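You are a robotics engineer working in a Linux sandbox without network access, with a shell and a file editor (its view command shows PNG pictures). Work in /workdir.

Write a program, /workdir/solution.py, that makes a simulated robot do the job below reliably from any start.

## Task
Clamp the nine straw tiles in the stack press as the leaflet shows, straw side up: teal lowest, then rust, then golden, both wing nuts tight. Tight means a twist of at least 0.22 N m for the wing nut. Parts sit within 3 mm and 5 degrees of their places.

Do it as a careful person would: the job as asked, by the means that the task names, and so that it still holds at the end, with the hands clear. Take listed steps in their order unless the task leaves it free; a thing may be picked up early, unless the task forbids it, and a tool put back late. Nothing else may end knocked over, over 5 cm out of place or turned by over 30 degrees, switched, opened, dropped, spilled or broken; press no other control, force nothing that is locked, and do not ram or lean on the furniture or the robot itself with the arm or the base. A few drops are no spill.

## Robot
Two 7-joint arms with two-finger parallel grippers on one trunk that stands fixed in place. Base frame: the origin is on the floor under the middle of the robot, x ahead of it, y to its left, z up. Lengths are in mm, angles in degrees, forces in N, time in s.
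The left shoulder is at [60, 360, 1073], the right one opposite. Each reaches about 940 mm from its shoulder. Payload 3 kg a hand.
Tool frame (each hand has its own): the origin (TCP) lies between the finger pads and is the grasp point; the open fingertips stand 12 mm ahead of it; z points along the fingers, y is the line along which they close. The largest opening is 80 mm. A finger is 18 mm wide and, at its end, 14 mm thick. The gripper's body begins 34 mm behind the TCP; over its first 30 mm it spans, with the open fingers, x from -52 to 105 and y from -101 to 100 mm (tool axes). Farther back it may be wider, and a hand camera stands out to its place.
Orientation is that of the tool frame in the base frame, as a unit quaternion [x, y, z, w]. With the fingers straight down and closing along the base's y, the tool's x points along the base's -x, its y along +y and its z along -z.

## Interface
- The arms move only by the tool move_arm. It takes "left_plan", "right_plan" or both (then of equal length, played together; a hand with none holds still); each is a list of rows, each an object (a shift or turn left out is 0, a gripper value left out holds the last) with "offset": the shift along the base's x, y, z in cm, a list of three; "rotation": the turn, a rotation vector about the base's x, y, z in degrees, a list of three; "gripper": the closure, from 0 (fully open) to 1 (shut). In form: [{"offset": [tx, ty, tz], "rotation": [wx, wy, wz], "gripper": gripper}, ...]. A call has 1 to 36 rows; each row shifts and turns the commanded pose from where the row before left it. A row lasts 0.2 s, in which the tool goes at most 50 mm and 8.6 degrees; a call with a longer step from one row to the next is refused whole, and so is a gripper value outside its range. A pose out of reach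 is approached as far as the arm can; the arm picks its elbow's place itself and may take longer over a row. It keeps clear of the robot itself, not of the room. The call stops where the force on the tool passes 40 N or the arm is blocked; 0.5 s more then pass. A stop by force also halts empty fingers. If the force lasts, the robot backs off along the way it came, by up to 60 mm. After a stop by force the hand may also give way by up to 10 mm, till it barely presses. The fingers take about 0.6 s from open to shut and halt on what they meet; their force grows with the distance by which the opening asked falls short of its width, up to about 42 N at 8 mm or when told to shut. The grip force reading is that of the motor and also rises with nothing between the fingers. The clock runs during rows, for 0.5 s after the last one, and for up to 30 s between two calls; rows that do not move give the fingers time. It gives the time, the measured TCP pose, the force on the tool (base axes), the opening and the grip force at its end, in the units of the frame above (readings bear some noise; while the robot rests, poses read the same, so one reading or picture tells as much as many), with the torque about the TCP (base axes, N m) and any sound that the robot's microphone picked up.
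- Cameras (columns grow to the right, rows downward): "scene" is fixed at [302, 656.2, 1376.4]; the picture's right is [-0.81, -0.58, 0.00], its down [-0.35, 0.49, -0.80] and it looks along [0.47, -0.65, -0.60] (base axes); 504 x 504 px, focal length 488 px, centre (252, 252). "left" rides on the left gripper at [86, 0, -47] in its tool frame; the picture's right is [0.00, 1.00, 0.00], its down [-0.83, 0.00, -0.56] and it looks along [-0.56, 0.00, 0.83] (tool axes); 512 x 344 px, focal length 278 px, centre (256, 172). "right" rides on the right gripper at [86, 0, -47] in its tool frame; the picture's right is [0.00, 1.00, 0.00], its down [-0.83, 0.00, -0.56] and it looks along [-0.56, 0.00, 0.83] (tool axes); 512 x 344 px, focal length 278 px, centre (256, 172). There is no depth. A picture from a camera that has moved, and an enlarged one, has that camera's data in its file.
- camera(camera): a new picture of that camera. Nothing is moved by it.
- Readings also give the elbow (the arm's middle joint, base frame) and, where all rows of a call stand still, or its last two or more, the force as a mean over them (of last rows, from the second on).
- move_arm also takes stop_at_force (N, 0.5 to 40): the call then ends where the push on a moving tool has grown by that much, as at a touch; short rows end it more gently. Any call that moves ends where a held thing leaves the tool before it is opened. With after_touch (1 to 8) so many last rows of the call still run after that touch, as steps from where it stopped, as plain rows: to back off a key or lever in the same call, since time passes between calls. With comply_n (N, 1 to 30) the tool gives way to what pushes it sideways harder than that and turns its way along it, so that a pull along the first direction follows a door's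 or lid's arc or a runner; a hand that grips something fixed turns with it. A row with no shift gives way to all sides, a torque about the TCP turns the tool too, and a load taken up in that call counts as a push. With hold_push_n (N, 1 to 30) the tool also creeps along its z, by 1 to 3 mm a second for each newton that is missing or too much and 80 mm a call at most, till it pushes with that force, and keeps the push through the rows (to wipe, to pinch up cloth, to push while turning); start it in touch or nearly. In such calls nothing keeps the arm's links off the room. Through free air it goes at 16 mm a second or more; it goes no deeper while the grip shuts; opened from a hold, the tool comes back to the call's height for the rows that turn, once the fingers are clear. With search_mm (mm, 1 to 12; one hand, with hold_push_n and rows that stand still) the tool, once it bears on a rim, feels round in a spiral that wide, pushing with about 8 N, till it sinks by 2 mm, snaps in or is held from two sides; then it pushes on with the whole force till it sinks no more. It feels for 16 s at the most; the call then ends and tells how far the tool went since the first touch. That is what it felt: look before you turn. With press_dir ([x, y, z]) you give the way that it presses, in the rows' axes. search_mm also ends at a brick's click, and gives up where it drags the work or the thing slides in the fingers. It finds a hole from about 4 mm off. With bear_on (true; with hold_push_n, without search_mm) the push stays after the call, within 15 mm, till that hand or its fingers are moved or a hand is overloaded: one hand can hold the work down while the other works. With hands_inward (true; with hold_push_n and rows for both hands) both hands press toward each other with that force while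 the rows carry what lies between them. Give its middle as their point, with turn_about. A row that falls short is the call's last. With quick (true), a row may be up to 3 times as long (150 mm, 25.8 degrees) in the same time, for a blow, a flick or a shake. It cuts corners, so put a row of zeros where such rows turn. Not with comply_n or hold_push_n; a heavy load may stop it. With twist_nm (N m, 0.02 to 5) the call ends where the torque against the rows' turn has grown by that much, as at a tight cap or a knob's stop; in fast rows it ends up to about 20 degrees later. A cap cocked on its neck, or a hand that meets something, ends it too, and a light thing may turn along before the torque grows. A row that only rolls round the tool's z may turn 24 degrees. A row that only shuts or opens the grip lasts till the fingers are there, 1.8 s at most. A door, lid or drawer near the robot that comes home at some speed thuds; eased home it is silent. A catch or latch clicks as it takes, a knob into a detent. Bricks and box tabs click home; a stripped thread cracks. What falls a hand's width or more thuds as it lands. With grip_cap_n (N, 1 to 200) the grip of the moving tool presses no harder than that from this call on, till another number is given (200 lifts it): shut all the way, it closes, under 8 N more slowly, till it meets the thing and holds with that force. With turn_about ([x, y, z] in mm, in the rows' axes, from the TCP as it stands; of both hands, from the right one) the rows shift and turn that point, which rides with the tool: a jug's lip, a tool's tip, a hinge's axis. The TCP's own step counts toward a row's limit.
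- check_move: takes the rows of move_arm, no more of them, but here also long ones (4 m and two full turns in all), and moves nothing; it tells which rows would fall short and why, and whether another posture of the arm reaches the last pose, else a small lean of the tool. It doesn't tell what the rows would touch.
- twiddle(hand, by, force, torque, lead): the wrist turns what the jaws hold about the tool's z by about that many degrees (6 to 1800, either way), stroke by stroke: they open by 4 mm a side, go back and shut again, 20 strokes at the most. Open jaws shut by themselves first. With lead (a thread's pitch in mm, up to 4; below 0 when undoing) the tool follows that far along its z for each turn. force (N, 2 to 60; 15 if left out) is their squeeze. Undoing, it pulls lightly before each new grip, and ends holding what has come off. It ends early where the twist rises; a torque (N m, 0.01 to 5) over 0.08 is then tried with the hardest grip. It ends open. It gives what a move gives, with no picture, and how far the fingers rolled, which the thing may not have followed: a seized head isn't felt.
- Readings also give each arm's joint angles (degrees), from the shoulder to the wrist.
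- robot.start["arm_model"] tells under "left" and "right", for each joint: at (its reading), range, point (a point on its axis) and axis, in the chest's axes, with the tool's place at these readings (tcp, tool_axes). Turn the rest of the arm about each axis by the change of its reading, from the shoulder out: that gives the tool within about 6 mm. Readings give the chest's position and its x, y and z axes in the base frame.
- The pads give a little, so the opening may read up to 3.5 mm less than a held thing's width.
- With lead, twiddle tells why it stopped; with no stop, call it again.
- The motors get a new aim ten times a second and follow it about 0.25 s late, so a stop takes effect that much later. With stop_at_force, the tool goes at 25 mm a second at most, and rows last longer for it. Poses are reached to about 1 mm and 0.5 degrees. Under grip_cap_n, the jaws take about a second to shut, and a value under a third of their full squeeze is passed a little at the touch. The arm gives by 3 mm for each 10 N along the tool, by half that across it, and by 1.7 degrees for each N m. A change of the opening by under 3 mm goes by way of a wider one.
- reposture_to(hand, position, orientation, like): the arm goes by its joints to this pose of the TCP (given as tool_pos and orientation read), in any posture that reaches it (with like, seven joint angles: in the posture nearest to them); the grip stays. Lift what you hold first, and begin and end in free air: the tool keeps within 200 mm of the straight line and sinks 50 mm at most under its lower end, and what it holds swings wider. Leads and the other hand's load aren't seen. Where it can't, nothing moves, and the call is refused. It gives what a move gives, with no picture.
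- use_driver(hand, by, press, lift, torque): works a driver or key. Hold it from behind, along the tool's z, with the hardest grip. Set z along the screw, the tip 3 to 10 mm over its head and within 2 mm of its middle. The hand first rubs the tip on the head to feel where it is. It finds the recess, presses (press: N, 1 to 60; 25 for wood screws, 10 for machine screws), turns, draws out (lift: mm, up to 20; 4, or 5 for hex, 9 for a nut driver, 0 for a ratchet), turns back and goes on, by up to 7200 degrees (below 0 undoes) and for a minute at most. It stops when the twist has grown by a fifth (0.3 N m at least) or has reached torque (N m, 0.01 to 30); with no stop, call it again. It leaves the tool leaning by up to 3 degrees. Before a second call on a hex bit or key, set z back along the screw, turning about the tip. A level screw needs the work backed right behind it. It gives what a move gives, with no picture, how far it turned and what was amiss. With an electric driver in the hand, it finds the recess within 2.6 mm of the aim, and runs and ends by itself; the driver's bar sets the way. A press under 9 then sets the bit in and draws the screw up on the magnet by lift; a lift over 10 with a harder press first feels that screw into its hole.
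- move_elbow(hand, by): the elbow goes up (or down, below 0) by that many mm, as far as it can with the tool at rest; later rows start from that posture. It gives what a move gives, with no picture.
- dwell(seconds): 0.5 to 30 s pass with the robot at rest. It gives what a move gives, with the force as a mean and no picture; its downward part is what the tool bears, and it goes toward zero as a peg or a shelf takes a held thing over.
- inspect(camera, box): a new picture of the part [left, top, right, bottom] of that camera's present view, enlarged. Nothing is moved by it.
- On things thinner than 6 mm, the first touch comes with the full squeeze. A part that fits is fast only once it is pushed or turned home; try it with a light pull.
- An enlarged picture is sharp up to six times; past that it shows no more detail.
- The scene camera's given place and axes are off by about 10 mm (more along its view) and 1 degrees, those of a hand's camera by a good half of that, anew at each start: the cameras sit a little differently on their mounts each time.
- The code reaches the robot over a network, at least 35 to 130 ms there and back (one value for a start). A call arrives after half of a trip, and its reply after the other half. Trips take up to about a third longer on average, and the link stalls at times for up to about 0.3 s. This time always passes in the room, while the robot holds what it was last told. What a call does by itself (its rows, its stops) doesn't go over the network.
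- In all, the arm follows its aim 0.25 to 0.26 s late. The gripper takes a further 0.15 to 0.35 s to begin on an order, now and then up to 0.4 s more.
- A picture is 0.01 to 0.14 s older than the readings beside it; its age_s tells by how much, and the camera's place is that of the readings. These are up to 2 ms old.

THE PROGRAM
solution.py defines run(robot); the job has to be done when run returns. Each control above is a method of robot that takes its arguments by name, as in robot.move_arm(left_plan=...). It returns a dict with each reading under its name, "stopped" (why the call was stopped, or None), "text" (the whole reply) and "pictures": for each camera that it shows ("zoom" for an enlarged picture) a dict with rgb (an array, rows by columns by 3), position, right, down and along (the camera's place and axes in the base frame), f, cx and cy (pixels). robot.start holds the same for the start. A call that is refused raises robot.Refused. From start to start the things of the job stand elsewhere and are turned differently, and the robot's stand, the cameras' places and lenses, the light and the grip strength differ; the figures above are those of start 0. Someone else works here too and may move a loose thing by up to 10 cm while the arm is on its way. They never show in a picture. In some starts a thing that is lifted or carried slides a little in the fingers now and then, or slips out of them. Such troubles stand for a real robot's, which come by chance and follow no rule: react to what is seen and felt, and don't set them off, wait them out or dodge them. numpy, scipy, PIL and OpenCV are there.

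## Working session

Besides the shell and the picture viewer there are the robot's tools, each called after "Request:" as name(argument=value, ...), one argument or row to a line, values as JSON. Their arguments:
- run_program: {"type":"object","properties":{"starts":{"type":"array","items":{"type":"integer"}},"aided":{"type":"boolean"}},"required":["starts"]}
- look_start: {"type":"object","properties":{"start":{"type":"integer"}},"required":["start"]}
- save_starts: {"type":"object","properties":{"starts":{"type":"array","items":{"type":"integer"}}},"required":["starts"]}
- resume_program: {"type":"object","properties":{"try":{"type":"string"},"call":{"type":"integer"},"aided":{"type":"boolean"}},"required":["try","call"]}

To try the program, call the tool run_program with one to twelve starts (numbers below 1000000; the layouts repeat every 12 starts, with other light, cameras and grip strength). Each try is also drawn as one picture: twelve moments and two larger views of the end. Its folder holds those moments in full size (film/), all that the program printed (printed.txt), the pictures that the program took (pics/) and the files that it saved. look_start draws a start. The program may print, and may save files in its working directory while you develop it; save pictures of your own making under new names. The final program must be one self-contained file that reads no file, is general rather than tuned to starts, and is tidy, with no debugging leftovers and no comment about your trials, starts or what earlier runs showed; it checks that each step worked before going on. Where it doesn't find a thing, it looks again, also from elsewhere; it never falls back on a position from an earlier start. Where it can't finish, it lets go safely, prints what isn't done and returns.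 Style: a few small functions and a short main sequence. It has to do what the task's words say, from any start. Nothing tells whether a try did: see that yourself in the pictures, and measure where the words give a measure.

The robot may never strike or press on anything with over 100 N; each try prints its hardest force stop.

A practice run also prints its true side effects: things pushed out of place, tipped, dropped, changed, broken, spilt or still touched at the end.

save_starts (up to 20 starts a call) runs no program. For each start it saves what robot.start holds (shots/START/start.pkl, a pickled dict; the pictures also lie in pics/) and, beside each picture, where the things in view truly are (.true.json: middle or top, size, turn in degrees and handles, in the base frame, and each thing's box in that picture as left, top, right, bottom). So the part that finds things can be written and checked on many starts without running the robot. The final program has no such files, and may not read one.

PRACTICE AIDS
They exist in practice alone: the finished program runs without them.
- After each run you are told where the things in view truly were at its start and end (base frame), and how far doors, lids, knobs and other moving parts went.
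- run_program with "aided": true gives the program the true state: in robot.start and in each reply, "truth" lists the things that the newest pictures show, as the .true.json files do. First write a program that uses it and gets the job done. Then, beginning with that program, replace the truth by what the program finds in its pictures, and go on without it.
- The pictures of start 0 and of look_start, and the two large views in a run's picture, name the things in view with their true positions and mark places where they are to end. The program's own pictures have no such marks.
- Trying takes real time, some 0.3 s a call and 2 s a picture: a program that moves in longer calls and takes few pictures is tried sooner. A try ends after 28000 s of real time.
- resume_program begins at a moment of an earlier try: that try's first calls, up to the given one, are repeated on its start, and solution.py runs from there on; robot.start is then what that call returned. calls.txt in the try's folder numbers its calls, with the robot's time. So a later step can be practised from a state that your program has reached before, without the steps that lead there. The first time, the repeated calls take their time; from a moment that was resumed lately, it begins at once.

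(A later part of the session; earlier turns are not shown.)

Request:
run_program(
  starts=[0],
)

```text
start 0: the program ran to its end; ended at 28 s after 15 calls; force stops 0; side effects: none; picture: runs/003_start0/film.png
truly, at the start (base frame, mm): iron press base middle [776.0, -7.0, 795.0], turned -92.0 degrees; teal straw tile middle [756.0, -310.0, 745.0], turned -94.0 degrees; teal straw tile middle [618.0, -102.0, 745.0], turned -59.0 degrees; teal straw tile middle [880.0, -401.0, 745.0], turned -113.0 degrees; beaded caul middle [589.0, 235.0, 747.0], turned -92.0 degrees; rust straw tile middle [663.0, -387.0, 745.0], turned -67.0 degrees; rust straw tile middle [662.0, -229.0, 745.0], turned -114.0 degrees; rust straw tile middle [875.0, -321.0, 745.0], turned -51.0 degrees; beaded caul middle [731.0, 317.0, 747.0], turned -97.0 degrees; golden straw tile middle [846.0, -239.0, 745.0], turned -94.0 degrees; golden straw tile middle [748.0, -222.0, 745.0], turned -117.0 degrees; golden straw tile middle [749.0, -404.0, 745.0], turned -103.0 degrees; dark pressure bar middle [833.0, 302.0, 749.0], turned -91.0 degrees; thick washer middle [609.0, 70.0, 744.0], turned -81.0 degrees; thick washer middle [655.0, 54.0, 744.0], turned -91.0 degrees; wing nut middle [627.0, 3.0, 751.0], turned -104.0 degrees
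truly, at the end (base frame, mm): iron press base middle [776.0, -7.0, 795.0], turned -92.0 degrees; teal straw tile middle [756.0, -310.0, 745.0], turned -94.0 degrees; teal straw tile middle [618.0, -102.0, 745.0], turned -59.0 degrees; teal straw tile middle [880.0, -401.0, 745.0], turned -113.0 degrees; beaded caul middle [589.0, 235.0, 747.0], turned -92.0 degrees; rust straw tile middle [663.0, -387.0, 745.0], turned -67.0 degrees; rust straw tile middle [662.0, -229.0, 745.0], turned -114.0 degrees; rust straw tile middle [875.0, -321.0, 745.0], turned -51.0 degrees; beaded caul middle [731.0, 317.0, 747.0], turned -97.0 degrees; golden straw tile middle [846.0, -239.0, 745.0], turned -94.0 degrees; golden straw tile middle [748.0, -222.0, 745.0], turned -117.0 degrees; golden straw tile middle [749.0, -404.0, 745.0], turned -103.0 degrees; dark pressure bar middle [833.0, 302.0, 749.0], turned -91.0 degrees; thick washer middle [609.0, 70.0, 744.0], turned -81.0 degrees; thick washer middle [655.0, 54.0, 744.0], turned -91.0 degrees; wing nut middle [627.0, 3.0, 751.0], turned -104.0 degrees
.9, -13.0, 4.5, 143.3, 1.3, 49.7, 7.4]
right_elbow: [67.8, -353.1, 1399.9]
left joints allow a turn about the tool's z of: [210.0, -110.0]
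chest position: [-0.1, 0.2, 1073.0]
chest axes: [[1.0, 0.0001, 0.0], [-0.0001, 1.0, -0.0001], [0.0, 0.0001, 1.0]]
c0 right to [700 -60 960] err [-0.8  2.4 -0.5] [0. 0. 0.] q [16.7, 34.6, 10.8, 85.9, -7.1, 60.2, 29.2] F [-0.8, 0.7, 0.1] w 79.9 None t 4.6 []
c1 right to [720 -40 930] err [-0.3  2.  -0.5] [ 0.1   0.06 -0.13] q [18.1, 55.6, 11.9, 52.4, -3.0, 86.3, 26.8] F [0.0, 0.2, 0.2] w 79.9 None t 6.0 []
c2 right to [730 -60 930] err [ 0.4  0.8 -0.1] [-0.05 -0.08 -0.  ] q [16.3, 50.7, 14.7, 61.8, -14.9, 78.6, -14.1] F [-0.7, -0.6, -0.4] w 79.9 None t 8.1 []
c3 right to [740 -80 920] err [ 0.9  0.  -0.1] [0.   0.16 0.16] q [5.6, 45.4, 23.4, 76.8, -18.7, 61.8, -58.4] F [-0.3, -0.2, 0.6] w 79.9 None t 10.5 []
c4 right to [720 -60 920] err [ 1.7 -3.3 -0.6] [ 3.23 -3.47 14.59] q [20.0, 72.7, 10.8, 21.8, -4.2, 106.3, 9.6] F [-0.2, -0.1, -0.5] w 79.9 None t 13.3 []
c5 right to [730 -40 930] err [ 2.3 -4.1 -0.1] [-0.97 -3.59 14.99] q [17.7, 52.2, 6.9, 58.8, 8.6, 78.6, 49.8] F [-0.3, -0.3, -0.3] w 79.9 None t 15.5 []
c6 right to [740 -40 920] err [ 1.3 -2.5  0.3] [-2.73 -3.71 14.76] q [17.0, 45.9, 5.0, 73.6, 20.4, 61.2, 75.2] F [0.4, -0.3, -0.5] w 79.9 None t 17.4 []
c7 right to [640 -20 860] err [ 3.  -2.6  0.3] [ 2.07 -3.17 15.04] q [19.7, 46.2, 12.0, 79.4, -3.3, 70.9, 15.5] F [-0.2, 0.3, 0.8] w 79.9 None t 20.6 []
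c8 right to [650 -20 860] err [ 1.8 -3.5 -1.1] [-2.98  0.6  15.11] q [31.3, 41.4, 2.4, 88.7, -21.7, 58.5, 30.8] F [0.7, -0.5, -0.3] w 79.9 None t 22.5 []
c9 right to [650 -20 860] err [ 1.9 -3.1 -0.7] [-3.52 -6.83 13.12] q [12.8, 36.2, 17.0, 104.1, -1.6, 32.3, 13.1] F [0.1, 0.4, 0.5] w 79.9 None t 24.3 []
taken dict_keys(['stopped', 'text', 'taken', 'pictures'])
c10 right to [650 -20 900] err [ 1.9 -3.8 -0.9] [-3.22 -3.1  14.83] q [22.5, 33.6, 9.0, 97.4, -12.4, 48.3, 23.3] F [-0.6, 0.0, -0.1] w 79.9 None t 25.7 []
c11 right to [ 700 -300  900] err [ 2.6 -3.4  0.3] [-3.22 -3.1  14.94] q [1.1, 27.1, 4.8, 108.3, -7.9, 41.7, -3.8] F [-0.7, 0.6, -0.4] w 79.9 None t 28.3 []
{'stopped': None, 'text': 'right hand would fall short: row 4, 5 (row 4: the arm is stretched; short by 52.0 mm and 0.0 degrees; no clear posture reaches the last pose from here)', 'right hand would fall short': 'row 4, 5 (row 4: the arm is stretched; short by 52.0 mm and 0.0 degrees; no clear posture reaches the last pose from here)', 'pictures': {}}
```

```bash
cd /workdir; d=$(ls -d runs/* | tail -1); ls $d $d/pics; cut -c1-400 $d/printed.txt
```

```text
runs/003_start0:
calls.txt
film
film.png
log.pkl
pics
printed.txt
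solution.py

runs/003_start0/pics:
000_left.json
000_left.png
000_right.json
000_right.png
000_scene.json
000_scene.png
015_right.json
015_right.png
/workdir/runs/003_start0 ['.link', 'solution.py', 'printed.txt', 'pics'] True
park left to [ 560  300 1000] err [-1.5  0.7  0.5] [ 0.    0.   -0.11] q [11.0, -2.7, -4.1, 132.9, -0.2, 49.8, 6.9] F [-0.1, -0.3, 0.0] w 80.0 None t 2.0 []
clock: 2.0
left_tool_pos: [558.5, 300.7, 1000.5]
left_orientation: [0.001, 1.0, 0.0, 0.0]
left_ft_force: [-0.1, -0.3, 0.0]
left_mean force: [0.24, 0.67, 0.0]
left_moment: [-0.02, 0.0, 0.01]
left_width: 80.0
left_finger_force: 0.0
left_joint angles: [11.0, -2.7, -4.1, 132.9, -0.2, 49.8, 6.9]
left_elbow: [126.5, 351.8, 1391.6]
right_tool_pos: [498.6, -294.9, 1007.1]
right_orientation: [0.0, 1.0, 0.0, 0.0]
right_ft_force: [-0.3, 0.4, 0.0]
right_mean force: [-0.1, -0.26, 0.14]
right_moment: [-0.01, -0.01, 0.03]
right_width: 79.9
right_finger_force: 0.1
right_joint angles: [3.9, -13.0, 4.5, 143.3, 1.3, 49.7, 7.4]
right_elbow: [67.8, -353.1, 1399.9]
left joints allow a turn about the tool's z of: [210.0, -110.0]
chest position: [-0.1, 0.2, 1073.0]
chest axes: [[1.0, 0.0001, 0.0], [-0.0001, 1.0, -0.0001], [0.0, 0.0001, 1.0]]
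c0 right to [700 -60 960] err [-0.8  2.4 -0.5] [0. 0. 0.] q [16.7, 34.6, 10.8, 85.9, -7.1, 60.2, 29.2] F [-0.8, 0.7, 0.1] w 79.9 None t 4.6 []
c1 right to [720 -40 930] err [-0.3  2.  -0.5] [ 0.1   0.06 -0.13] q [18.1, 55.6, 11.9, 52.4, -3.0, 86.3, 26.8] F [0.0, 0.2, 0.2] w 79.9 None t 6.0 []
c2 right to [730 -60 930] err [ 0.4  0.8 -0.1] [-0.05 -0.08 -0.  ] q [16.3, 50.7, 14.7, 61.8, -14.9, 78.6, -14.1] F [-0.7, -0.6, -0.4] w 79.9 None t 8.1 []
c3 right to [740 -80 920] err [ 0.9  0.  -0.1] [0.   0.16 0.16] q [5.6, 45.4, 23.4, 76.8, -18.7, 61.8, -58.4] F [-0.3, -0.2, 0.6] w 79.9 None t 10.5 []
c4 right to [720 -60 920] err [ 1.7 -3.3 -0.6] [ 3.23 -3.47 14.59] q [20.0, 72.7, 10.8, 21.8, -4.2, 106.3, 9.6] F [-0.2, -0.1, -0.5] w 79.9 None t 13.3 []
c5 right to [730 -40 930] err [ 2.3 -4.1 -0.1] [-0.97 -3.59 14.99] q [17.7, 52.2, 6.9, 58.8, 8.6, 78.6, 49.8] F [-0.3, -0.3, -0.3] w 79.9 None t 15.5 []
c6 right to [740 -40 920] err [ 1.3 -2.5  0.3] [-2.73 -3.71 14.76] q [17.0, 45.9, 5.0, 73.6, 20.4, 61.2, 75.2] F [0.4, -0.3, -0.5] w 79.9 None t 17.4 []
c7 right to [640 -20 860] err [ 3.  -2.6  0.3] [ 2.07 -3.17 15.04] q [19.7, 46.2, 12.0, 79.4, -3.3, 70.9, 15.5] F [-0.2, 0.3, 0.8] w 79.9 None t 20.6 []
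c8 right to [650 -20 860] err [ 1.8 -3.5 -1.1] [-2.98  0.6  15.11] q [31.3, 41.4, 2.4, 88.7, -21.7, 58.5, 30.8] F [0.7, -0.5, -0.3] w 79.9 None t 22.5 []
c9 right to [650 -20 860] err [ 1.9 -3.1 -0.7] [-3.52 -6.83 13.12] q [12.8, 36.2, 17.0, 104.1, -1.6, 32.3, 13.1] F [0.1, 0.4, 0.5] w 79.9 None t 24.3 []
taken dict_keys(['stopped', 'text', 'taken', 'pictures'])
c10 right to [650 -20 900] err [ 1.9 -3.8 -0.9] [-3.22 -3.1  14.83] q [22.5, 33.6, 9.0, 97.4, -12.4, 48.3, 23.3] F [-0.6, 0.0, -0.1] w 79.9 None t 25.7 []
c11 right to [ 700 -300  900] err [ 2.6 -3.4  0.3] [-3.22 -3.1  14.94] q [1.1, 27.1, 4.8, 108.3, -7.9, 41.7, -3.8] F [-0.7, 0.6, -0.4] w 79.9 None t 28.3 []
{'stopped': None, 'text': 'right hand would fall short: row 4, 5 (row 4: the arm is stretched; short by 52.0 mm and 0.0 degrees; no clear posture reaches the last pose from here)', 'right hand would fall short': 'row 4, 5 (row 4: the arm is stretched; short by 52.0 mm and 0.0 degrees; no clear posture reaches the last pose from here)', 'pictures': {}}
```

```bash
cd /workdir; cat > tmp/fk.py <<'E'
import pickle,numpy as np,sys
from scipy.spatial.transform import Rotation as Rot
S=pickle.load(open('shots/0/start.pkl','rb'))
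def fk(m,q):
    R=np.eye(3);t=np.zeros(3)
    for p,a,d in zip(m['point'],m['axis'],np.array(q)-m['at']):
        a=np.array(a)/np.linalg.norm(a);Ri=Rot.from_rotvec(a*np.radians(d)).as_matrix();p=np.array(p)
        t=t+R@(p-Ri@p);R=R@Ri
    return R@m['tcp']+t,R@np.array(m['tool_axes']).T
for tag,h,r in pickle.load(open(sys.argv[1],'rb')):
    p,R=fk(S['arm_model'][h],r[h+'_joint angles'])
    C=np.array(r['chest axes']).T
    p=C@p+r['chest position'];R=C@R
    print(tag,np.round(np.array(r[h+'_tool_pos'])-p,1),np.round((Rot.from_quat(r[h+'_orientation'])*Rot.from_matrix(R).inv()).as_rotvec(degrees=True),2),r[h+'_orientation'],r['chest position'],r['chest axes'][0])
E
python3 tmp/fk.py runs/003_start0/log.pkl; cat runs/003_start0/pics/015_right.json; python3 -c "
import pickle
S=pickle.load(open('shots/0/start.pkl','rb'))
print({k:(v if k!='rgb' else v.shape) for k,v in S['pictures']['left'].items()})"
```

```text
park [ 0.2  0.7 -0.1] [ 0.05 -0.01  0.01] [0.001, 1.0, 0.0, 0.0] [-0.1, 0.2, 1073.0] [1.0, 0.0001, 0.0]
c0 [-0.4  0.7 -0.6] [0.06 0.   0.02] [0.0, 1.0, 0.0, 0.0] [-0.1, 0.2, 1073.0] [1.0, 0.0001, 0.0]
c1 [0.  0.2 0.5] [-0.05 -0.15  0.07] [0.001, 0.991, 0.001, -0.131] [-0.1, 0.1, 1073.0] [1.0, 0.0, 0.0]
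c2 [ 0.2 -0.2  0.3] [ 0.09 -0.03 -0.06] [-0.381, 0.92, -0.034, -0.08] [-0.1, 0.1, 1073.0] [1.0, 0.0, 0.0]
c3 [ 0.1 -0.1  0.3] [ 0.07 -0.04  0.11] [0.708, -0.706, -0.001, 0.001] [-0.1, 0.1, 1073.0] [1.0, 0.0, 0.0]
c4 [-0.2  0.   0. ] [0.06 0.02 0.13] [-0.13, 0.974, 0.0, -0.185] [-0.0, 0.1, 1073.0] [1.0, 0.0, -0.0001]
c5 [-0.3  0.1 -0.1] [ 0.08 -0.1   0.04] [0.254, 0.956, 0.049, -0.136] [-0.1, 0.1, 1073.0] [1.0, 0.0, 0.0]
c6 [-0.2  0.8 -0.4] [0.06 0.01 0.11] [0.525, 0.83, 0.119, -0.143] [-0.1, 0.1, 1073.0] [1.0, 0.0, 0.0]
c7 [-0.8  0.5 -0.6] [0.03 0.01 0.04] [-0.132, 0.981, -0.005, -0.145] [-0.1, 0.1, 1073.0] [1.0, 0.0, 0.0]
c8 [-0.8  0.6 -0.7] [0.11 0.1  0.01] [-0.131, 0.979, -0.155, 0.012] [-0.1, 0.1, 1073.0] [1.0, 0.0, 0.0]
c9 [-0.1 -0.9 -0.7] [-0.04  0.1  -0.11] [-0.121, 0.987, 0.099, 0.044] [-0.1, -0.0, 1073.0] [1.0, 0.0, 0.0]
c10 [-0.1  0.5 -0.3] [0.07 0.11 0.  ] [-0.129, 0.991, -0.028, 0.027] [-0.1, 0.2, 1073.0] [1.0, 0.0, 0.0]
c11 [ 0.3 -0.5  0.2] [-0.03  0.04  0.07] [-0.13, 0.991, -0.028, 0.027] [-0.1, 0.1, 1073.0] [1.0, -0.0001, 0.0]
{"position": [565.9, -52.2, 896.8], "right": [-0.2456, 0.9516, 0.185], "down": [0.7642, 0.0727, 0.6409], "along": [0.5963, 0.2987, -0.745], "f": 277.7, "cx": 256.0, "cy": 172.0, "age_s": 0.041}{'position': array([ 485.9,  114.5, 1088.5]), 'right': array([3.5e-03, 1.0e+00, 6.0e-04]), 'down': array([ 0.8273, -0.0032,  0.5616]), 'along': array([ 0.5616, -0.0014, -0.8273]), 'f': 277.7, 'cx': 256.0, 'cy': 172.0, 'age_s': 0.042, 'rgb': (344, 512, 3)}
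```

```bash
cd /workdir; cat > dev/exp_lib.py <<'E'
import numpy as np, pickle, time, os
from scipy.spatial.transform import Rotation as Rot
DOWN=Rot.from_quat([0,1,0,0])
def ori(yaw=0,pitch=0,roll=0):
    # pitch>0: hand leans toward the camera side
    return Rot.from_euler('z',yaw,degrees=True)*DOWN*Rot.from_euler('YX',[-pitch,roll],degrees=True)
LOG=[]
class Arm:
    def __init__(s,robot,h):
        s.robot=robot; s.h=h; s.note(robot.start)
    def note(s,r):
        s.r=r; s.p=np.array(r[s.h+'_tool_pos']); s.R=Rot.from_quat(r[s.h+'_orientation'])
    def rows(s,p,R,step=40,astep=8,grip=None):
        d=np.array(p,float)-s.p; w=(R*s.R.inv()).as_rotvec(degrees=True)
        n=int(max(1,np.ceil(np.linalg.norm(d)/step),np.ceil(np.linalg.norm(w)/astep)))
        row={'offset':list(d/n/10),'rotation':list(w/n)}
        if grip is not None: row['gripper']=grip
        return [row]*n
    def go(s,p,R=None,step=40,astep=8,grip=None,still=2,tag='',**kw):
        R=s.R if R is None else R
        rows=s.rows(p,R,step,astep,grip)+[{}]*still
        r=s.robot.move_arm(**{s.h+'_plan':rows},**kw)
        s.note(r)
        print(tag,s.h,'to',np.round(p,1),'err',np.round(s.p-p,1),np.round((s.R*R.inv()).as_rotvec(degrees=True),2),'q',r[s.h+'_joint angles'],'F',r[s.h+'_ft_force'],'w',r[s.h+'_width'],r['stopped'],'t',r['clock'])
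        LOG.append((tag,s.h,r,None))
        return r
    def pic(s,tag='',box=None,cam=None):
        cam=cam or s.h
        r=s.robot.camera(camera=cam) if box is None else s.robot.inspect(camera=cam,box=box)
        p=list(r['pictures'].values())[0]
        LOG.append((tag,s.h,s.r,p))
        return p
def dump(name='log.pkl'):
    pickle.dump([(a,b,dict(c),d) for a,b,c,d in LOG],open(name,'wb'))
E
cat > dev/e2.py <<'E'
def run(robot):
    L=Arm(robot,'left'); R=Arm(robot,'right')
    L.go([560,300,1000],ori(0),tag='park')
    R.go([700,-60,960],ori(0),tag='a')
    for i in range(3): R.go([700,-60,960],ori(0),tag='again')
    for i in range(3): R.go(R.p,R.R,tag='zero')
    for i in range(6): R.go(R.p+[0,.4,0],R.R,tag='y+.4')
    for i in range(6): R.go(R.p+[0,-.4,0],R.R,tag='y-.4')
    for i in range(3): R.go(R.p+[0,2,0],R.R,tag='y+2')
    for i in range(3): R.go(R.p+[0,-2,0],R.R,tag='y-2')
    for i in range(3): R.go(R.p+[.5,0,0],R.R,tag='x+.5')
    for i in range(3): R.go(R.p+[-.5,0,0],R.R,tag='x-.5')
    V=[([700,-60,960],ori(0)),([720,-40,930],ori(0,-10)),([730,-60,930],ori(45,0)),([750,-80,920],ori(90,0)),([720,-60,920],ori(0,-25)),
       ([730,-40,930],ori(-45,-10)),([740,-40,920],ori(-80,-20)),([640,-20,880],ori(0,10)),([660,-60,880],ori(0,0,15)),([660,20,880],ori(0,0,-15)),([700,-120,900],ori(60,0,0)),([700,-10,890],ori(0,0,0))]
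    for i,(p,o) in enumerate(V):
        R.go(p,o,tag='v%d'%i); R.pic('v%d'%i)
    R.go([640,-130,900],ori(0,0,0),tag='show')
    L.go([600,130,900],ori(-90,0,0),tag='lookhand'); L.pic('hand')
    L.go([600,130,900],ori(-90,40,0),tag='lookhand'); L.pic('hand')
    dump()
E
cat dev/exp_lib.py dev/e2.py > solution.py
```

```text
(no output)
```

Request:
run_program(
  starts=[0],
)

```text
start 0: the program ran to its end; ended at 75 s after 61 calls; force stops 0; side effects: none; picture: runs/004_start0/film.png
truly, at the start (base frame, mm): iron press base middle [776.0, -7.0, 795.0], turned -92.0 degrees; teal straw tile middle [756.0, -310.0, 745.0], turned -94.0 degrees; teal straw tile middle [618.0, -102.0, 745.0], turned -59.0 degrees; teal straw tile middle [880.0, -401.0, 745.0], turned -113.0 degrees; beaded caul middle [589.0, 235.0, 747.0], turned -92.0 degrees; rust straw tile middle [663.0, -387.0, 745.0], turned -67.0 degrees; rust straw tile middle [662.0, -229.0, 745.0], turned -114.0 degrees; rust straw tile middle [875.0, -321.0, 745.0], turned -51.0 degrees; beaded caul middle [731.0, 317.0, 747.0], turned -97.0 degrees; golden straw tile middle [846.0, -239.0, 745.0], turned -94.0 degrees; golden straw tile middle [748.0, -222.0, 745.0], turned -117.0 degrees; golden straw tile middle [749.0, -404.0, 745.0], turned -103.0 degrees; dark pressure bar middle [833.0, 302.0, 749.0], turned -91.0 degrees; thick washer middle [609.0, 70.0, 744.0], turned -81.0 degrees; thick washer middle [655.0, 54.0, 744.0], turned -91.0 degrees; wing nut middle [627.0, 3.0, 751.0], turned -104.0 degrees
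truly, at the end (base frame, mm): iron press base middle [776.0, -7.0, 795.0], turned -92.0 degrees; teal straw tile middle [756.0, -310.0, 745.0], turned -94.0 degrees; teal straw tile middle [618.0, -102.0, 745.0], turned -59.0 degrees; teal straw tile middle [880.0, -401.0, 745.0], turned -113.0 degrees; beaded caul middle [589.0, 235.0, 747.0], turned -92.0 degrees; rust straw tile middle [663.0, -387.0, 745.0], turned -67.0 degrees; rust straw tile middle [662.0, -229.0, 745.0], turned -114.0 degrees; rust straw tile middle [875.0, -321.0, 745.0], turned -51.0 degrees; beaded caul middle [731.0, 317.0, 747.0], turned -97.0 degrees; golden straw tile middle [846.0, -239.0, 745.0], turned -94.0 degrees; golden straw tile middle [748.0, -222.0, 745.0], turned -117.0 degrees; golden straw tile middle [749.0, -404.0, 745.0], turned -103.0 degrees; dark pressure bar middle [833.0, 302.0, 749.0], turned -91.0 degrees; thick washer middle [609.0, 70.0, 744.0], turned -81.0 degrees; thick washer middle [655.0, 54.0, 744.0], turned -91.0 degrees; wing nut middle [627.0, 3.0, 751.0], turned -104.0 degrees
] [0. 0. 0.] q [16.6, 34.8, 10.7, 85.6, -7.0, 60.3, 28.9] F [-0.2, 0.4, -0.6] w 79.9 None t 38.8
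x-.5 right to [701.1 -60.3 960.2] err [-0.3 -0.6 -0.1] [0. 0. 0.] q [16.6, 34.6, 10.7, 85.9, -7.0, 60.2, 28.9] F [-0.2, -0.6, 0.9] w 79.9 None t 40.0
v0 right to [700 -60 960] err [-0.1  0.2  0. ] [0. 0. 0.] q [16.6, 34.5, 10.7, 86.0, -7.0, 60.1, 29.1] F [0.0, 0.2, 0.2] w 79.9 None t 41.2
v1 right to [720 -40 930] err [-0.6 -0.2  0.9] [ 0.11 -0.24 -0.01] q [17.7, 49.0, 11.5, 64.2, -4.4, 76.2, 27.4] F [0.8, -0.4, -0.5] w 79.9 None t 42.6
v2 right to [730 -60 930] err [0.6 0.6 0. ] [-0.15  0.06  0.03] q [11.9, 43.2, 17.0, 77.2, -13.2, 61.8, -14.1] F [0.6, 0.5, 0.2] w 79.9 None t 44.9
v3 right to [750 -80 920] err [-0.2  0.   0.1] [-0.41 -0.08  0.  ] q [6.0, 47.1, 23.4, 73.8, -19.5, 63.0, -58.5] F [0.9, -0.1, -0.4] w 79.9 None t 47.2
v4 right to [720 -60 920] err [ 2.8 -3.4 -0.9] [ 3.17 -3.58 14.84] q [19.4, 70.5, 11.4, 25.9, -4.7, 104.4, 9.4] F [0.2, 0.1, 0.3] w 79.9 None t 50.1
v5 right to [730 -40 930] err [-0.1 -0.6  1.8] [ 0.12 -0.24  0.14] q [22.5, 45.9, 1.3, 69.8, 9.0, 68.0, 64.6] F [0.1, 0.1, -1.0] w 79.9 None t 52.7
v6 right to [740 -40 920] err [ 0.1 -0.8 -0.6] [-0.08  0.25 -0.24] q [20.8, 44.1, 0.6, 77.0, 23.0, 57.2, 89.4] F [-0.1, 0.0, 0.2] w 79.9 None t 54.8
v7 right to [640 -20 880] err [-1.   1.9  0.6] [0.22 0.13 0.13] q [29.4, 31.4, 1.8, 106.1, -10.4, 34.4, 38.9] F [-1.1, 0.0, 0.3] w 79.9 None t 58.1
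v8 right to [660 -60 880] err [-0.3 -1.7 -1.5] [-0.17 -0.1   0.13] q [31.0, 38.0, -1.9, 91.2, -14.1, 59.0, 37.5] F [-0.6, 0.5, -0.3] w 79.9 None t 59.8
v9 right to [660  20 880] err [0.  0.1 0.5] [-0.18  0.1   0.13] q [19.2, 38.5, 13.0, 94.9, 7.7, 40.4, 23.2] F [0.5, -0.6, 0.1] w 79.9 None t 61.7
v10 right to [ 700 -120  900] err [0.3 1.3 0. ] [-0.02  0.26 -0.1 ] q [7.6, 35.7, 15.3, 94.4, -11.2, 51.6, -32.7] F [-0.3, 0.2, -0.2] w 79.9 None t 64.4
v11 right to [700 -10 890] err [ 0.5  0.1 -0.9] [-0.11 -0.57  0.  ] q [25.0, 43.6, 4.9, 81.1, -4.5, 55.1, 31.1] F [-0.4, -0.7, 0.2] w 79.9 None t 67.2
show right to [ 640 -130  900] err [1.4 0.3 1.7] [0.   0.11 0.  ] q [17.4, 25.2, 4.5, 110.2, -2.6, 44.8, 23.3] F [-0.4, 0.6, -0.9] w 79.9 None t 69.1
lookhand left to [600 130 900] err [ 3.  -0.5 -0.4] [ 0.08  0.08 -0.08] q [14.7, 20.5, 8.6, 118.4, -4.7, 41.5, -63.9] F [0.3, -1.2, -0.4] w 80.0 None t 72.5
lookhand left to [600 130 900] err [-1.4  0.7  0.2] [ 0.13 -0.12  0.13] q [-14.2, 22.3, 31.9, 124.3, 49.9, 36.0, -116.5] F [0.3, 1.2, -0.2] w 80.0 None t 74.8
```

```bash
cd /workdir; d=$(ls -d runs/* | tail -1); cut -c1-200 $d/printed.txt
cat > tmp/sheet.py <<'E'
import sys,glob,numpy as np,cv2
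# sheet.py out ncol scale files...
out,n,sc=sys.argv[1],int(sys.argv[2]),float(sys.argv[3]); fs=sys.argv[4:]
ims=[]
for f in fs:
    im=cv2.imread(f); im=cv2.resize(im,None,fx=sc,fy=sc,interpolation=cv2.INTER_AREA)
    cv2.putText(im,f.split('/')[-1][:-4],(3,12),0,.4,(0,255,255),1); ims.append(im)
H=max(i.shape[0] for i in ims);W=max(i.shape[1] for i in ims)
ims=[cv2.copyMakeBorder(i,0,H-i.shape[0],0,W-i.shape[1],0) for i in ims]
while len(ims)%n: ims.append(np.zeros((H,W,3),np.uint8))
cv2.imwrite(out,np.vstack([np.hstack(ims[i:i+n]) for i in range(0,len(ims),n)]))
E
python3 tmp/sheet.py tmp/s.png 4 0.8 $(ls $d/pics/*.png | grep -v 000_)
```

```text
park left to [ 560  300 1000] err [-1.5  0.6  0.3] [0. 0. 0.] q [11.0, -2.7, -4.1, 132.9, -0.2, 49.7, 6.9] F [-0.1, -0.4, -0.1] w 80.0 None t 2.0
a right to [700 -60 960] err [-1.2  2.6 -0.4] [0. 0. 0.] q [16.7, 34.6, 10.8, 86.0, -7.1, 60.1, 29.3] F [-0.9, 0.6, 0.0] w 79.9 None t 4.6
again right to [700 -60 960] err [ 0.9 -1.4  0. ] [ 0.    0.   -0.11] q [16.5, 34.6, 10.7, 85.9, -7.0, 60.1, 28.9] F [0.7, -0.1, -0.6] w 79.9 None t 5.8
again right to [700 -60 960] err [ 0.5 -0.7  0. ] [0. 0. 0.] q [16.5, 34.6, 10.8, 86.0, -7.0, 60.1, 29.0] F [0.0, -0.6, -0.4] w 79.9 None t 6.9
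again right to [700 -60 960] err [-0.4  0.3  0. ] [0. 0. 0.] q [16.6, 34.5, 10.8, 86.0, -7.0, 60.1, 29.1] F [-0.1, 0.7, 0.6] w 79.9 None t 8.1
zero right to [699.6 -59.7 960. ] err [ 0.   0.  -0.1] [0. 0. 0.] q [16.6, 34.5, 10.8, 86.0, -7.0, 60.1, 29.1] F [0.0, 0.6, -0.3] w 79.9 None t 9.3
zero right to [699.6 -59.7 959.9] err [0. 0. 0.] [0. 0. 0.] q [16.6, 34.5, 10.8, 86.0, -7.0, 60.1, 29.1] F [0.7, -0.7, -0.3] w 79.9 None t 10.5
zero right to [699.6 -59.7 959.9] err [0. 0. 0.] [0. 0. 0.] q [16.6, 34.5, 10.8, 86.0, -7.0, 60.1, 29.1] F [0.7, -0.3, -0.3] w 79.9 None t 11.7
y+.4 right to [699.6 -59.3 959.9] err [ 0.  -0.4  0. ] [0. 0. 0.] q [16.6, 34.5, 10.8, 86.0, -7.0, 60.1, 29.1] F [0.0, 0.0, 0.4] w 79.9 None t 12.8
y+.4 right to [699.6 -59.3 959.9] err [ 0.  -0.4  0. ] [0. 0. 0.] q [16.6, 34.5, 10.8, 86.0, -7.0, 60.1, 29.1] F [0.2, -0.2, 0.6] w 79.9 None t 14.0
y+.4 right to [699.6 -59.3 959.9] err [ 0.5  1.2 -0.1] [0. 0. 0.] q [16.7, 34.7, 10.8, 85.8, -7.0, 60.2, 29.2] F [0.0, 0.1, 0.4] w 79.9 None t 15.2
y+.4 right to [700.1 -57.7 959.8] err [ 0.  -0.4  0. ] [0. 0. 0.] q [16.7, 34.7, 10.8, 85.8, -7.0, 60.2, 29.2] F [-0.4, 0.4, 0.7] w 79.9 None t 16.4
y+.4 right to [700.1 -57.7 959.8] err [ 0.  -0.4  0. ] [0. 0. 0.] q [16.7, 34.7, 10.8, 85.8, -7.0, 60.2, 29.2] F [-1.1, -0.6, -0.1] w 79.9 None t 17.6
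y+.4 right to [700.1 -57.7 959.8] err [ 0.5 -0.5  0.3] [ 0.    0.   -0.11] q [16.7, 34.8, 10.8, 85.6, -7.1, 60.3, 29.2] F [0.8, -0.3, -1.0] w 79.9 None t 18.8
y-.4 right to [700.6 -58.6 960.1] err [0.  0.4 0. ] [0.   0.   0.11] q [16.7, 34.8, 10.8, 85.6, -7.1, 60.3, 29.2] F [-1.0, 0.4, 0.3] w 79.9 None t 19.9
y-.4 right to [700.6 -58.6 960.1] err [-0.7  0.   1. ] [0. 0. 0.] q [16.7, 34.5, 10.8, 85.8, -7.0, 60.3, 29.1] F [-0.7, 0.6, -0.4] w 79.9 None t 21.1
y-.4 right to [699.9 -59.  961.1] err [0.  0.4 0. ] [0. 0. 0.] q [16.7, 34.6, 10.8, 85.8, -7.0, 60.3, 29.2] F [0.5, 0.3, -0.3] w 79.9 None t 22.3
y-.4 right to [699.9 -59.  961.1] err [0.  0.4 0. ] [0. 0. 0.] q [16.7, 34.5, 10.8, 85.8, -7.0, 60.3, 29.2] F [-0.2, -0.2, 0.1] w 79.9 None t 23.5
y-.4 right to [699.9 -59.  961.1] err [ 0.6 -0.3 -1. ] [0. 0. 0.] q [16.6, 34.6, 10.8, 85.8, -7.0, 60.2, 29.1] F [0.9, -0.7, -1.4] w 79.9 None t 24.6
y-.4 right to [700.5 -59.7 960.1] err [0.  0.4 0. ] [0. 0. 0.] q [16.6, 34.6, 10.8, 85.8, -7.0, 60.2, 29.1] F [-0.1, 0.1, -0.3] w 79.9 None t 25.8
y+2 right to [700.5 -57.3 960.1] err [-0.2 -1.   0.1] [0. 0. 0.] q [16.7, 34.7, 10.8, 85.7, -7.0, 60.3, 29.2] F [0.6, 0.5, -0.1] w 79.9 None t 27.0
y+2 right to [700.3 -56.3 960.2] err [-0.3  0.3  0. ] [0. 0. 0.] q [16.9, 34.8, 10.8, 85.5, -7.1, 60.4, 29.3] F [-0.5, 1.0, -0.6] w 79.9 None t 28.2
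y+2 right to [700.  -54.  960.2] err [ 0.8 -0.2 -0.5] [0. 0. 0.] q [17.0, 35.2, 10.8, 85.0, -7.1, 60.5, 29.5] F [1.0, -0.5, 0.0] w 79.9 None t 29.4
y-2 right to [700.8 -56.2 959.7] err [-1.1  0.   0. ] [0. 0. 0.] q [16.9, 34.8, 10.8, 85.6, -7.1, 60.2, 29.3] F [-0.2, 0.2, -0.7] w 79.9 None t 30.6
y-2 right to [699.7 -58.2 959.7] err [ 0.3 -0.2  0.9] [0. 0. 0.] q [16.7, 34.6, 10.8, 85.7, -7.0, 60.3, 29.1] F [0.1, 0.3, 0.0] w 79.9 None t 31.7
y-2 right to [700.  -60.4 960.6] err [-0.1  0.5 -0.2] [0. 0. 0.] q [16.6, 34.5, 10.7, 86.0, -7.0, 60.2, 29.0] F [-1.2, -0.1, 0.0] w 79.9 None t 32.9
x+.5 right to [700.4 -59.9 960.4] err [ 0.1 -0.9  0.1] [0. 0. 0.] q [16.6, 34.5, 10.7, 85.9, -7.0, 60.2, 29.0] F [0.7, -0.7, 0.0] w 79.9 None t 34.1
x+.5 right to [701.  -60.8 960.5] err [ 0.4  0.8 -0.8] [0. 0. 0.] q [16.6, 34.8, 10.7, 85.6, -7.0, 60.2, 29.0] F [0.3, 0.4, -0.1] w 79.9 None t 35.3
x+.5 right to [701.9 -60.  959.7] err [-0.5  0.   0.1] [0. 0. 0.] q [16.6, 34.8, 10.7, 85.6, -7.0, 60.2, 29.0] F [0.1, -0.2, -0.7] w 79.9 None t 36.5
x-.5 right to [700.9 -60.  959.8] err [ 0.6 -0.3  0.3] [0. 0. 0.] q [16.6, 34.8, 10.7, 85.6, -7.0, 60.3, 28.9] F [-0.1, -0.1, -0.2] w 79.9 None t 37.6
x-.5 right to [701.  -60.3 960.1] err [0.6 0.  0.1] [0. 0. 0.] q [16.6, 34.8, 10.7, 85.6, -7.0, 60.3, 28.9] F [-0.2, 0.4, -0.6] w 79.9 None t 38.8
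x-.5 right to [701.1 -60.3 960.2] err [-0.3 -0.6 -0.1] [0. 0. 0.] q [16.6, 34.6, 10.7, 85.9, -7.0, 60.2, 28.9] F [-0.2, -0.6, 0.9] w 79.9 None t 40.0
v0 right to [700 -60 960] err [-0.1  0.2  0. ] [0. 0. 0.] q [16.6, 34.5, 10.7, 86.0, -7.0, 60.1, 29.1] F [0.0, 0.2, 0.2] w 79.9 None t 41.2
v1 right to [720 -40 930] err [-0.6 -0.2  0.9] [ 0.11 -0.24 -0.01] q [17.7, 49.0, 11.5, 64.2, -4.4, 76.2, 27.4] F [0.8, -0.4, -0.5] w 79.9 None t 42.6
v2 right to [730 -60 930] err [0.6 0.6 0. ] [-0.15  0.06  0.03] q [11.9, 43.2, 17.0, 77.2, -13.2, 61.8, -14.1] F [0.6, 0.5, 0.2] w 79.9 None t 44.9
v3 right to [750 -80 920] err [-0.2  0.   0.1] [-0.41 -0.08  0.  ] q [6.0, 47.1, 23.4, 73.8, -19.5, 63.0, -58.5] F [0.9, -0.1, -0.4] w 79.9 None t 47.2
v4 right to [720 -60 920] err [ 2.8 -3.4 -0.9] [ 3.17 -3.58 14.84] q [19.4, 70.5, 11.4, 25.9, -4.7, 104.4, 9.4] F [0.2, 0.1, 0.3] w 79.9 None t 50.1
v5 right to [730 -40 930] err [-0.1 -0.6  1.8] [ 0.12 -0.24  0.14] q [22.5, 45.9, 1.3, 69.8, 9.0, 68.0, 64.6] F [0.1, 0.1, -1.0] w 79.9 None t 52.7
v6 right to [740 -40 920] err [ 0.1 -0.8 -0.6] [-0.08  0.25 -0.24] q [20.8, 44.1, 0.6, 77.0, 23.0, 57.2, 89.4] F [-0.1, 0.0, 0.2] w 79.9 None t 54.8
v7 right to [640 -20 880] err [-1.   1.9  0.6] [0.22 0.13 0.13] q [29.4, 31.4, 1.8, 106.1, -10.4, 34.4, 38.9] F [-1.1, 0.0, 0.3] w 79.9 None t 58.1
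v8 right to [660 -60 880] err [-0.3 -1.7 -1.5] [-0.17 -0.1   0.13] q [31.0, 38.0, -1.9, 91.2, -14.1, 59.0, 37.5] F [-0.6, 0.5, -0.3] w 79.9 None t 59.8
v9 right to [660  20 880] err [0.  0.1 0.5] [-0.18  0.1   0.13] q [19.2, 38.5, 13.0, 94.9, 7.7, 40.4, 23.2] F [0.5, -0.6, 0.1] w 79.9 None t 61.7
v10 right to [ 700 -120  900] err [0.3 1.3 0. ] [-0.02  0.26 -0.1 ] q [7.6, 35.7, 15.3, 94.4, -11.2, 51.6, -32.7] F [-0.3, 0.2, -0.2] w 79.9 None t 64.4
v11 right to [700 -10 890] err [ 0.5  0.1 -0.9] [-0.11 -0.57  0.  ] q [25.0, 43.6, 4.9, 81.1, -4.5, 55.1, 31.1] F [-0.4, -0.7, 0.2] w 79.9 None t 67.2
show right to [ 640 -130  900] err [1.4 0.3 1.7] [0.   0.11 0.  ] q [17.4, 25.2, 4.5, 110.2, -2.6, 44.8, 23.3] F [-0.4, 0.6, -0.9] w 79.9 None t 69.1
lookhand left to [600 130 900] err [ 3.  -0.5 -0.4] [ 0.08  0.08 -0.08] q [14.7, 20.5, 8.6, 118.4, -4.7, 41.5, -63.9] F [0.3, -1.2, -0.4] w 80.0 None t 72.5
lookhand left to [600 130 900] err [-1.4  0.7  0.2] [ 0.13 -0.12  0.13] q [-14.2, 22.3, 31.9, 124.3, 49.9, 36.0, -116.5] F [0.3, 1.2, -0.2] w 80.0 None t 74.8
```

View /workdir/tmp/s.png

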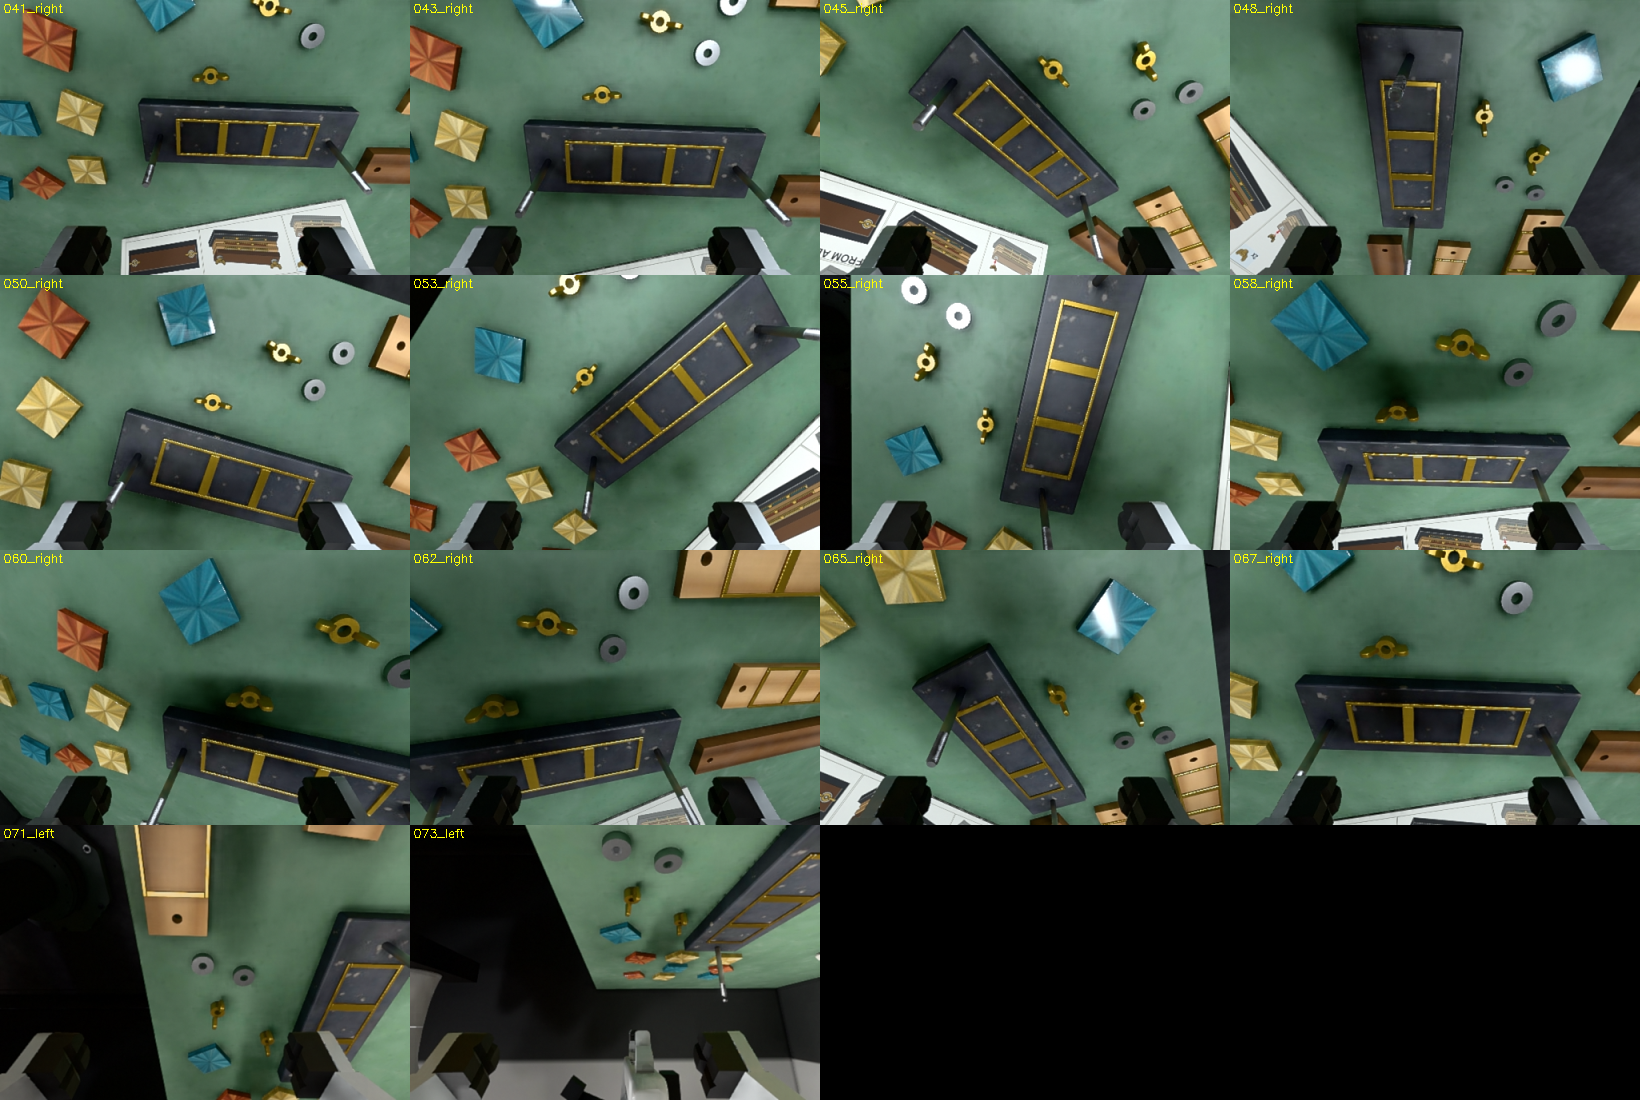

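```bash
cd /workdir; cat > tmp/ba.py <<'E'
import pickle,numpy as np,cv2,sys
from scipy.spatial.transform import Rotation as Rot
from scipy.optimize import least_squares
log=pickle.load(open(sys.argv[1],'rb'))
V=[(t,r,p) for t,h,r,p in log if p is not None and t.startswith('v')]
def cam(p,d):
    R=np.array([p['right'],p['down'],p['along']]).T
    u,s,vt=np.linalg.svd(R);R=u@vt
    return p['position']+R@d[:3],R@Rot.from_rotvec(d[3:6]*np.pi/180).as_matrix()
def proj(p,d,X):
    c,R=cam(p,d);q=(X-c)@R;n=q[...,:2]/q[...,2:]
    n=n*(1+d[6]+d[7]*(n**2).sum(-1,keepdims=True))
    return n*p['f']+[p['cx']-.5+d[8],p['cy']-.5+d[9]]
def ortho(p,d,z,x0,x1,y0,y1,s):
    xs,ys=np.arange(x1,x0,-s),np.arange(y1,y0,-s)
    X=np.stack(np.broadcast_arrays(xs[:,None],ys[None],z),-1).astype(float)
    uv=proj(p,d,X).astype(np.float32)
    return cv2.remap(p['rgb'],uv[...,0],uv[...,1],cv2.INTER_CUBIC),X
if __name__=='__main__':
    d=np.zeros(10)
    O=[ortho(p,d,755,600,960,-280,200,.6) for t,r,p in V]
    for it in range(2):
        O=[ortho(p,d,760,600,960,-280,200,.6) for t,r,p in V]
        sift=cv2.SIFT_create(contrastThreshold=.015)
        F=[sift.detectAndCompute(cv2.cvtColor(o,cv2.COLOR_RGB2GRAY),None) for o,X in O]
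        M=[]
        for i in range(len(V)):
            for j in range(i):
                for a,b in cv2.BFMatcher().knnMatch(F[i][1],F[j][1],k=2):
                    pa,pb=np.array(F[i][0][a.queryIdx].pt),np.array(F[j][0][a.trainIdx].pt)
                    if a.distance<.7*b.distance and np.linalg.norm(pa-pb)<60:
                        w=lambda q:np.array([960-(q[1]-.25)*.6,200-(q[0]-.25)*.6,760])
                        M.append((i,j,*proj(V[i][2],d,w(pa)),*proj(V[j][2],d,w(pb))))
        M=np.array(M);print(len(M))
        I,J=M[:,0].astype(int),M[:,1].astype(int)
        def rays(d,I,uv):
            C=[cam(p,d) for t,r,p in V];c=np.array([a for a,b in C])[I];R=np.array([b for a,b in C])[I]
            m=(uv-[255.5+d[8],171.5+d[9]])/277.7;n=m.copy()
            for k in range(5): n=m/(1+d[6]+d[7]*(n**2).sum(-1,keepdims=True))
            v=np.einsum('nij,nj->ni',R,np.c_[n,np.ones(len(n))]);return c,v/np.linalg.norm(v,axis=1,keepdims=True)
        def res(x,mask):
            d=np.zeros(10);d[mask]=x
            c1,v1=rays(d,I,M[:,2:4]);c2,v2=rays(d,J,M[:,4:6]);n=np.cross(v1,v2)
            return ((c2-c1)*n).sum(1)/np.linalg.norm(n,axis=1)
        for mask in [list(range(10)),list(range(8)),list(range(6))]:
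            x=np.zeros(len(mask))
            for fs in (2,.5,.2): x=least_squares(res,x,args=(mask,),loss='cauchy',f_scale=fs).x
            print(np.round(x,3),np.median(abs(res(x,mask))))
        d=np.zeros(10);d[:6]=x
    np.save('tmp/d.npy',d)
    e=res(x,mask)
    for k in range(len(V)): print(k,((I==k)|(J==k)).sum(),np.median(abs(e[(I==k)|(J==k)])).round(2),end=' | ')
E
python3 tmp/ba.py runs/004_start0/log.pkl
```

```text
4061
[ 1.190e-01 -1.638e+00  3.911e+00  8.500e-01  7.900e-02 -2.720e-01
  2.000e-03 -1.000e-03  4.360e-01  1.430e-01] 0.20734041411187956
[-1.400e-01 -1.648e+00  3.823e+00  8.630e-01  4.900e-02 -2.840e-01
  3.000e-03 -0.000e+00] 0.21325029672324494
[-0.108 -1.68   4.342  0.87   0.043 -0.283] 0.21084828768533376
4128
[ 1.510e-01 -1.607e+00  3.783e+00  8.290e-01  5.600e-02 -2.680e-01
  3.000e-03 -1.000e-03  3.500e-01  2.380e-01] 0.21100557136883505
[-7.300e-02 -1.659e+00  3.672e+00  8.530e-01  3.500e-02 -2.790e-01
  3.000e-03 -0.000e+00] 0.2154182279055611
[-0.035 -1.669  4.34   0.869  0.028 -0.277] 0.21414610451142624
0 1149 0.19 | 1 1089 0.27 | 2 565 0.2 | 3 293 0.21 | 4 920 0.25 | 5 1022 0.16 | 6 416 0.21 | 7 623 0.24 | 8 709 0.21 | 9 405 0.2 | 10 396 0.26 | 11 669 0.22 | 
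```

```bash
cd /workdir; cat > tmp/o1.py <<'E'
import sys;sys.argv=['','runs/004_start0/log.pkl'];sys.path.insert(0,'tmp')
from ba import *
d=np.load('tmp/d.npy')
ims=[]
for k in [1,5,6,11]:
    o,X=ortho(V[k][2],d,760,720,832,-160,145,.25)
    o=np.clip((o/255.)**.7*255,0,255).astype(np.uint8)
    for y in range(-160,145,20): cv2.line(o,(int((145-y)*4),0),(int((145-y)*4),8),(255,255,0));cv2.putText(o,str(y),(int((145-y)*4),20),0,.4,(255,255,0))
    for x in range(720,832,20): cv2.line(o,(0,int((832-x)*4)),(8,int((832-x)*4)),(255,255,0));cv2.putText(o,str(x),(10,int((832-x)*4)),0,.4,(255,255,0))
    ims.append(o)
cv2.imwrite('tmp/s.png',np.vstack(ims[:3])[...,::-1])
E
python3 tmp/o1.py
```

```text
(no output)
```

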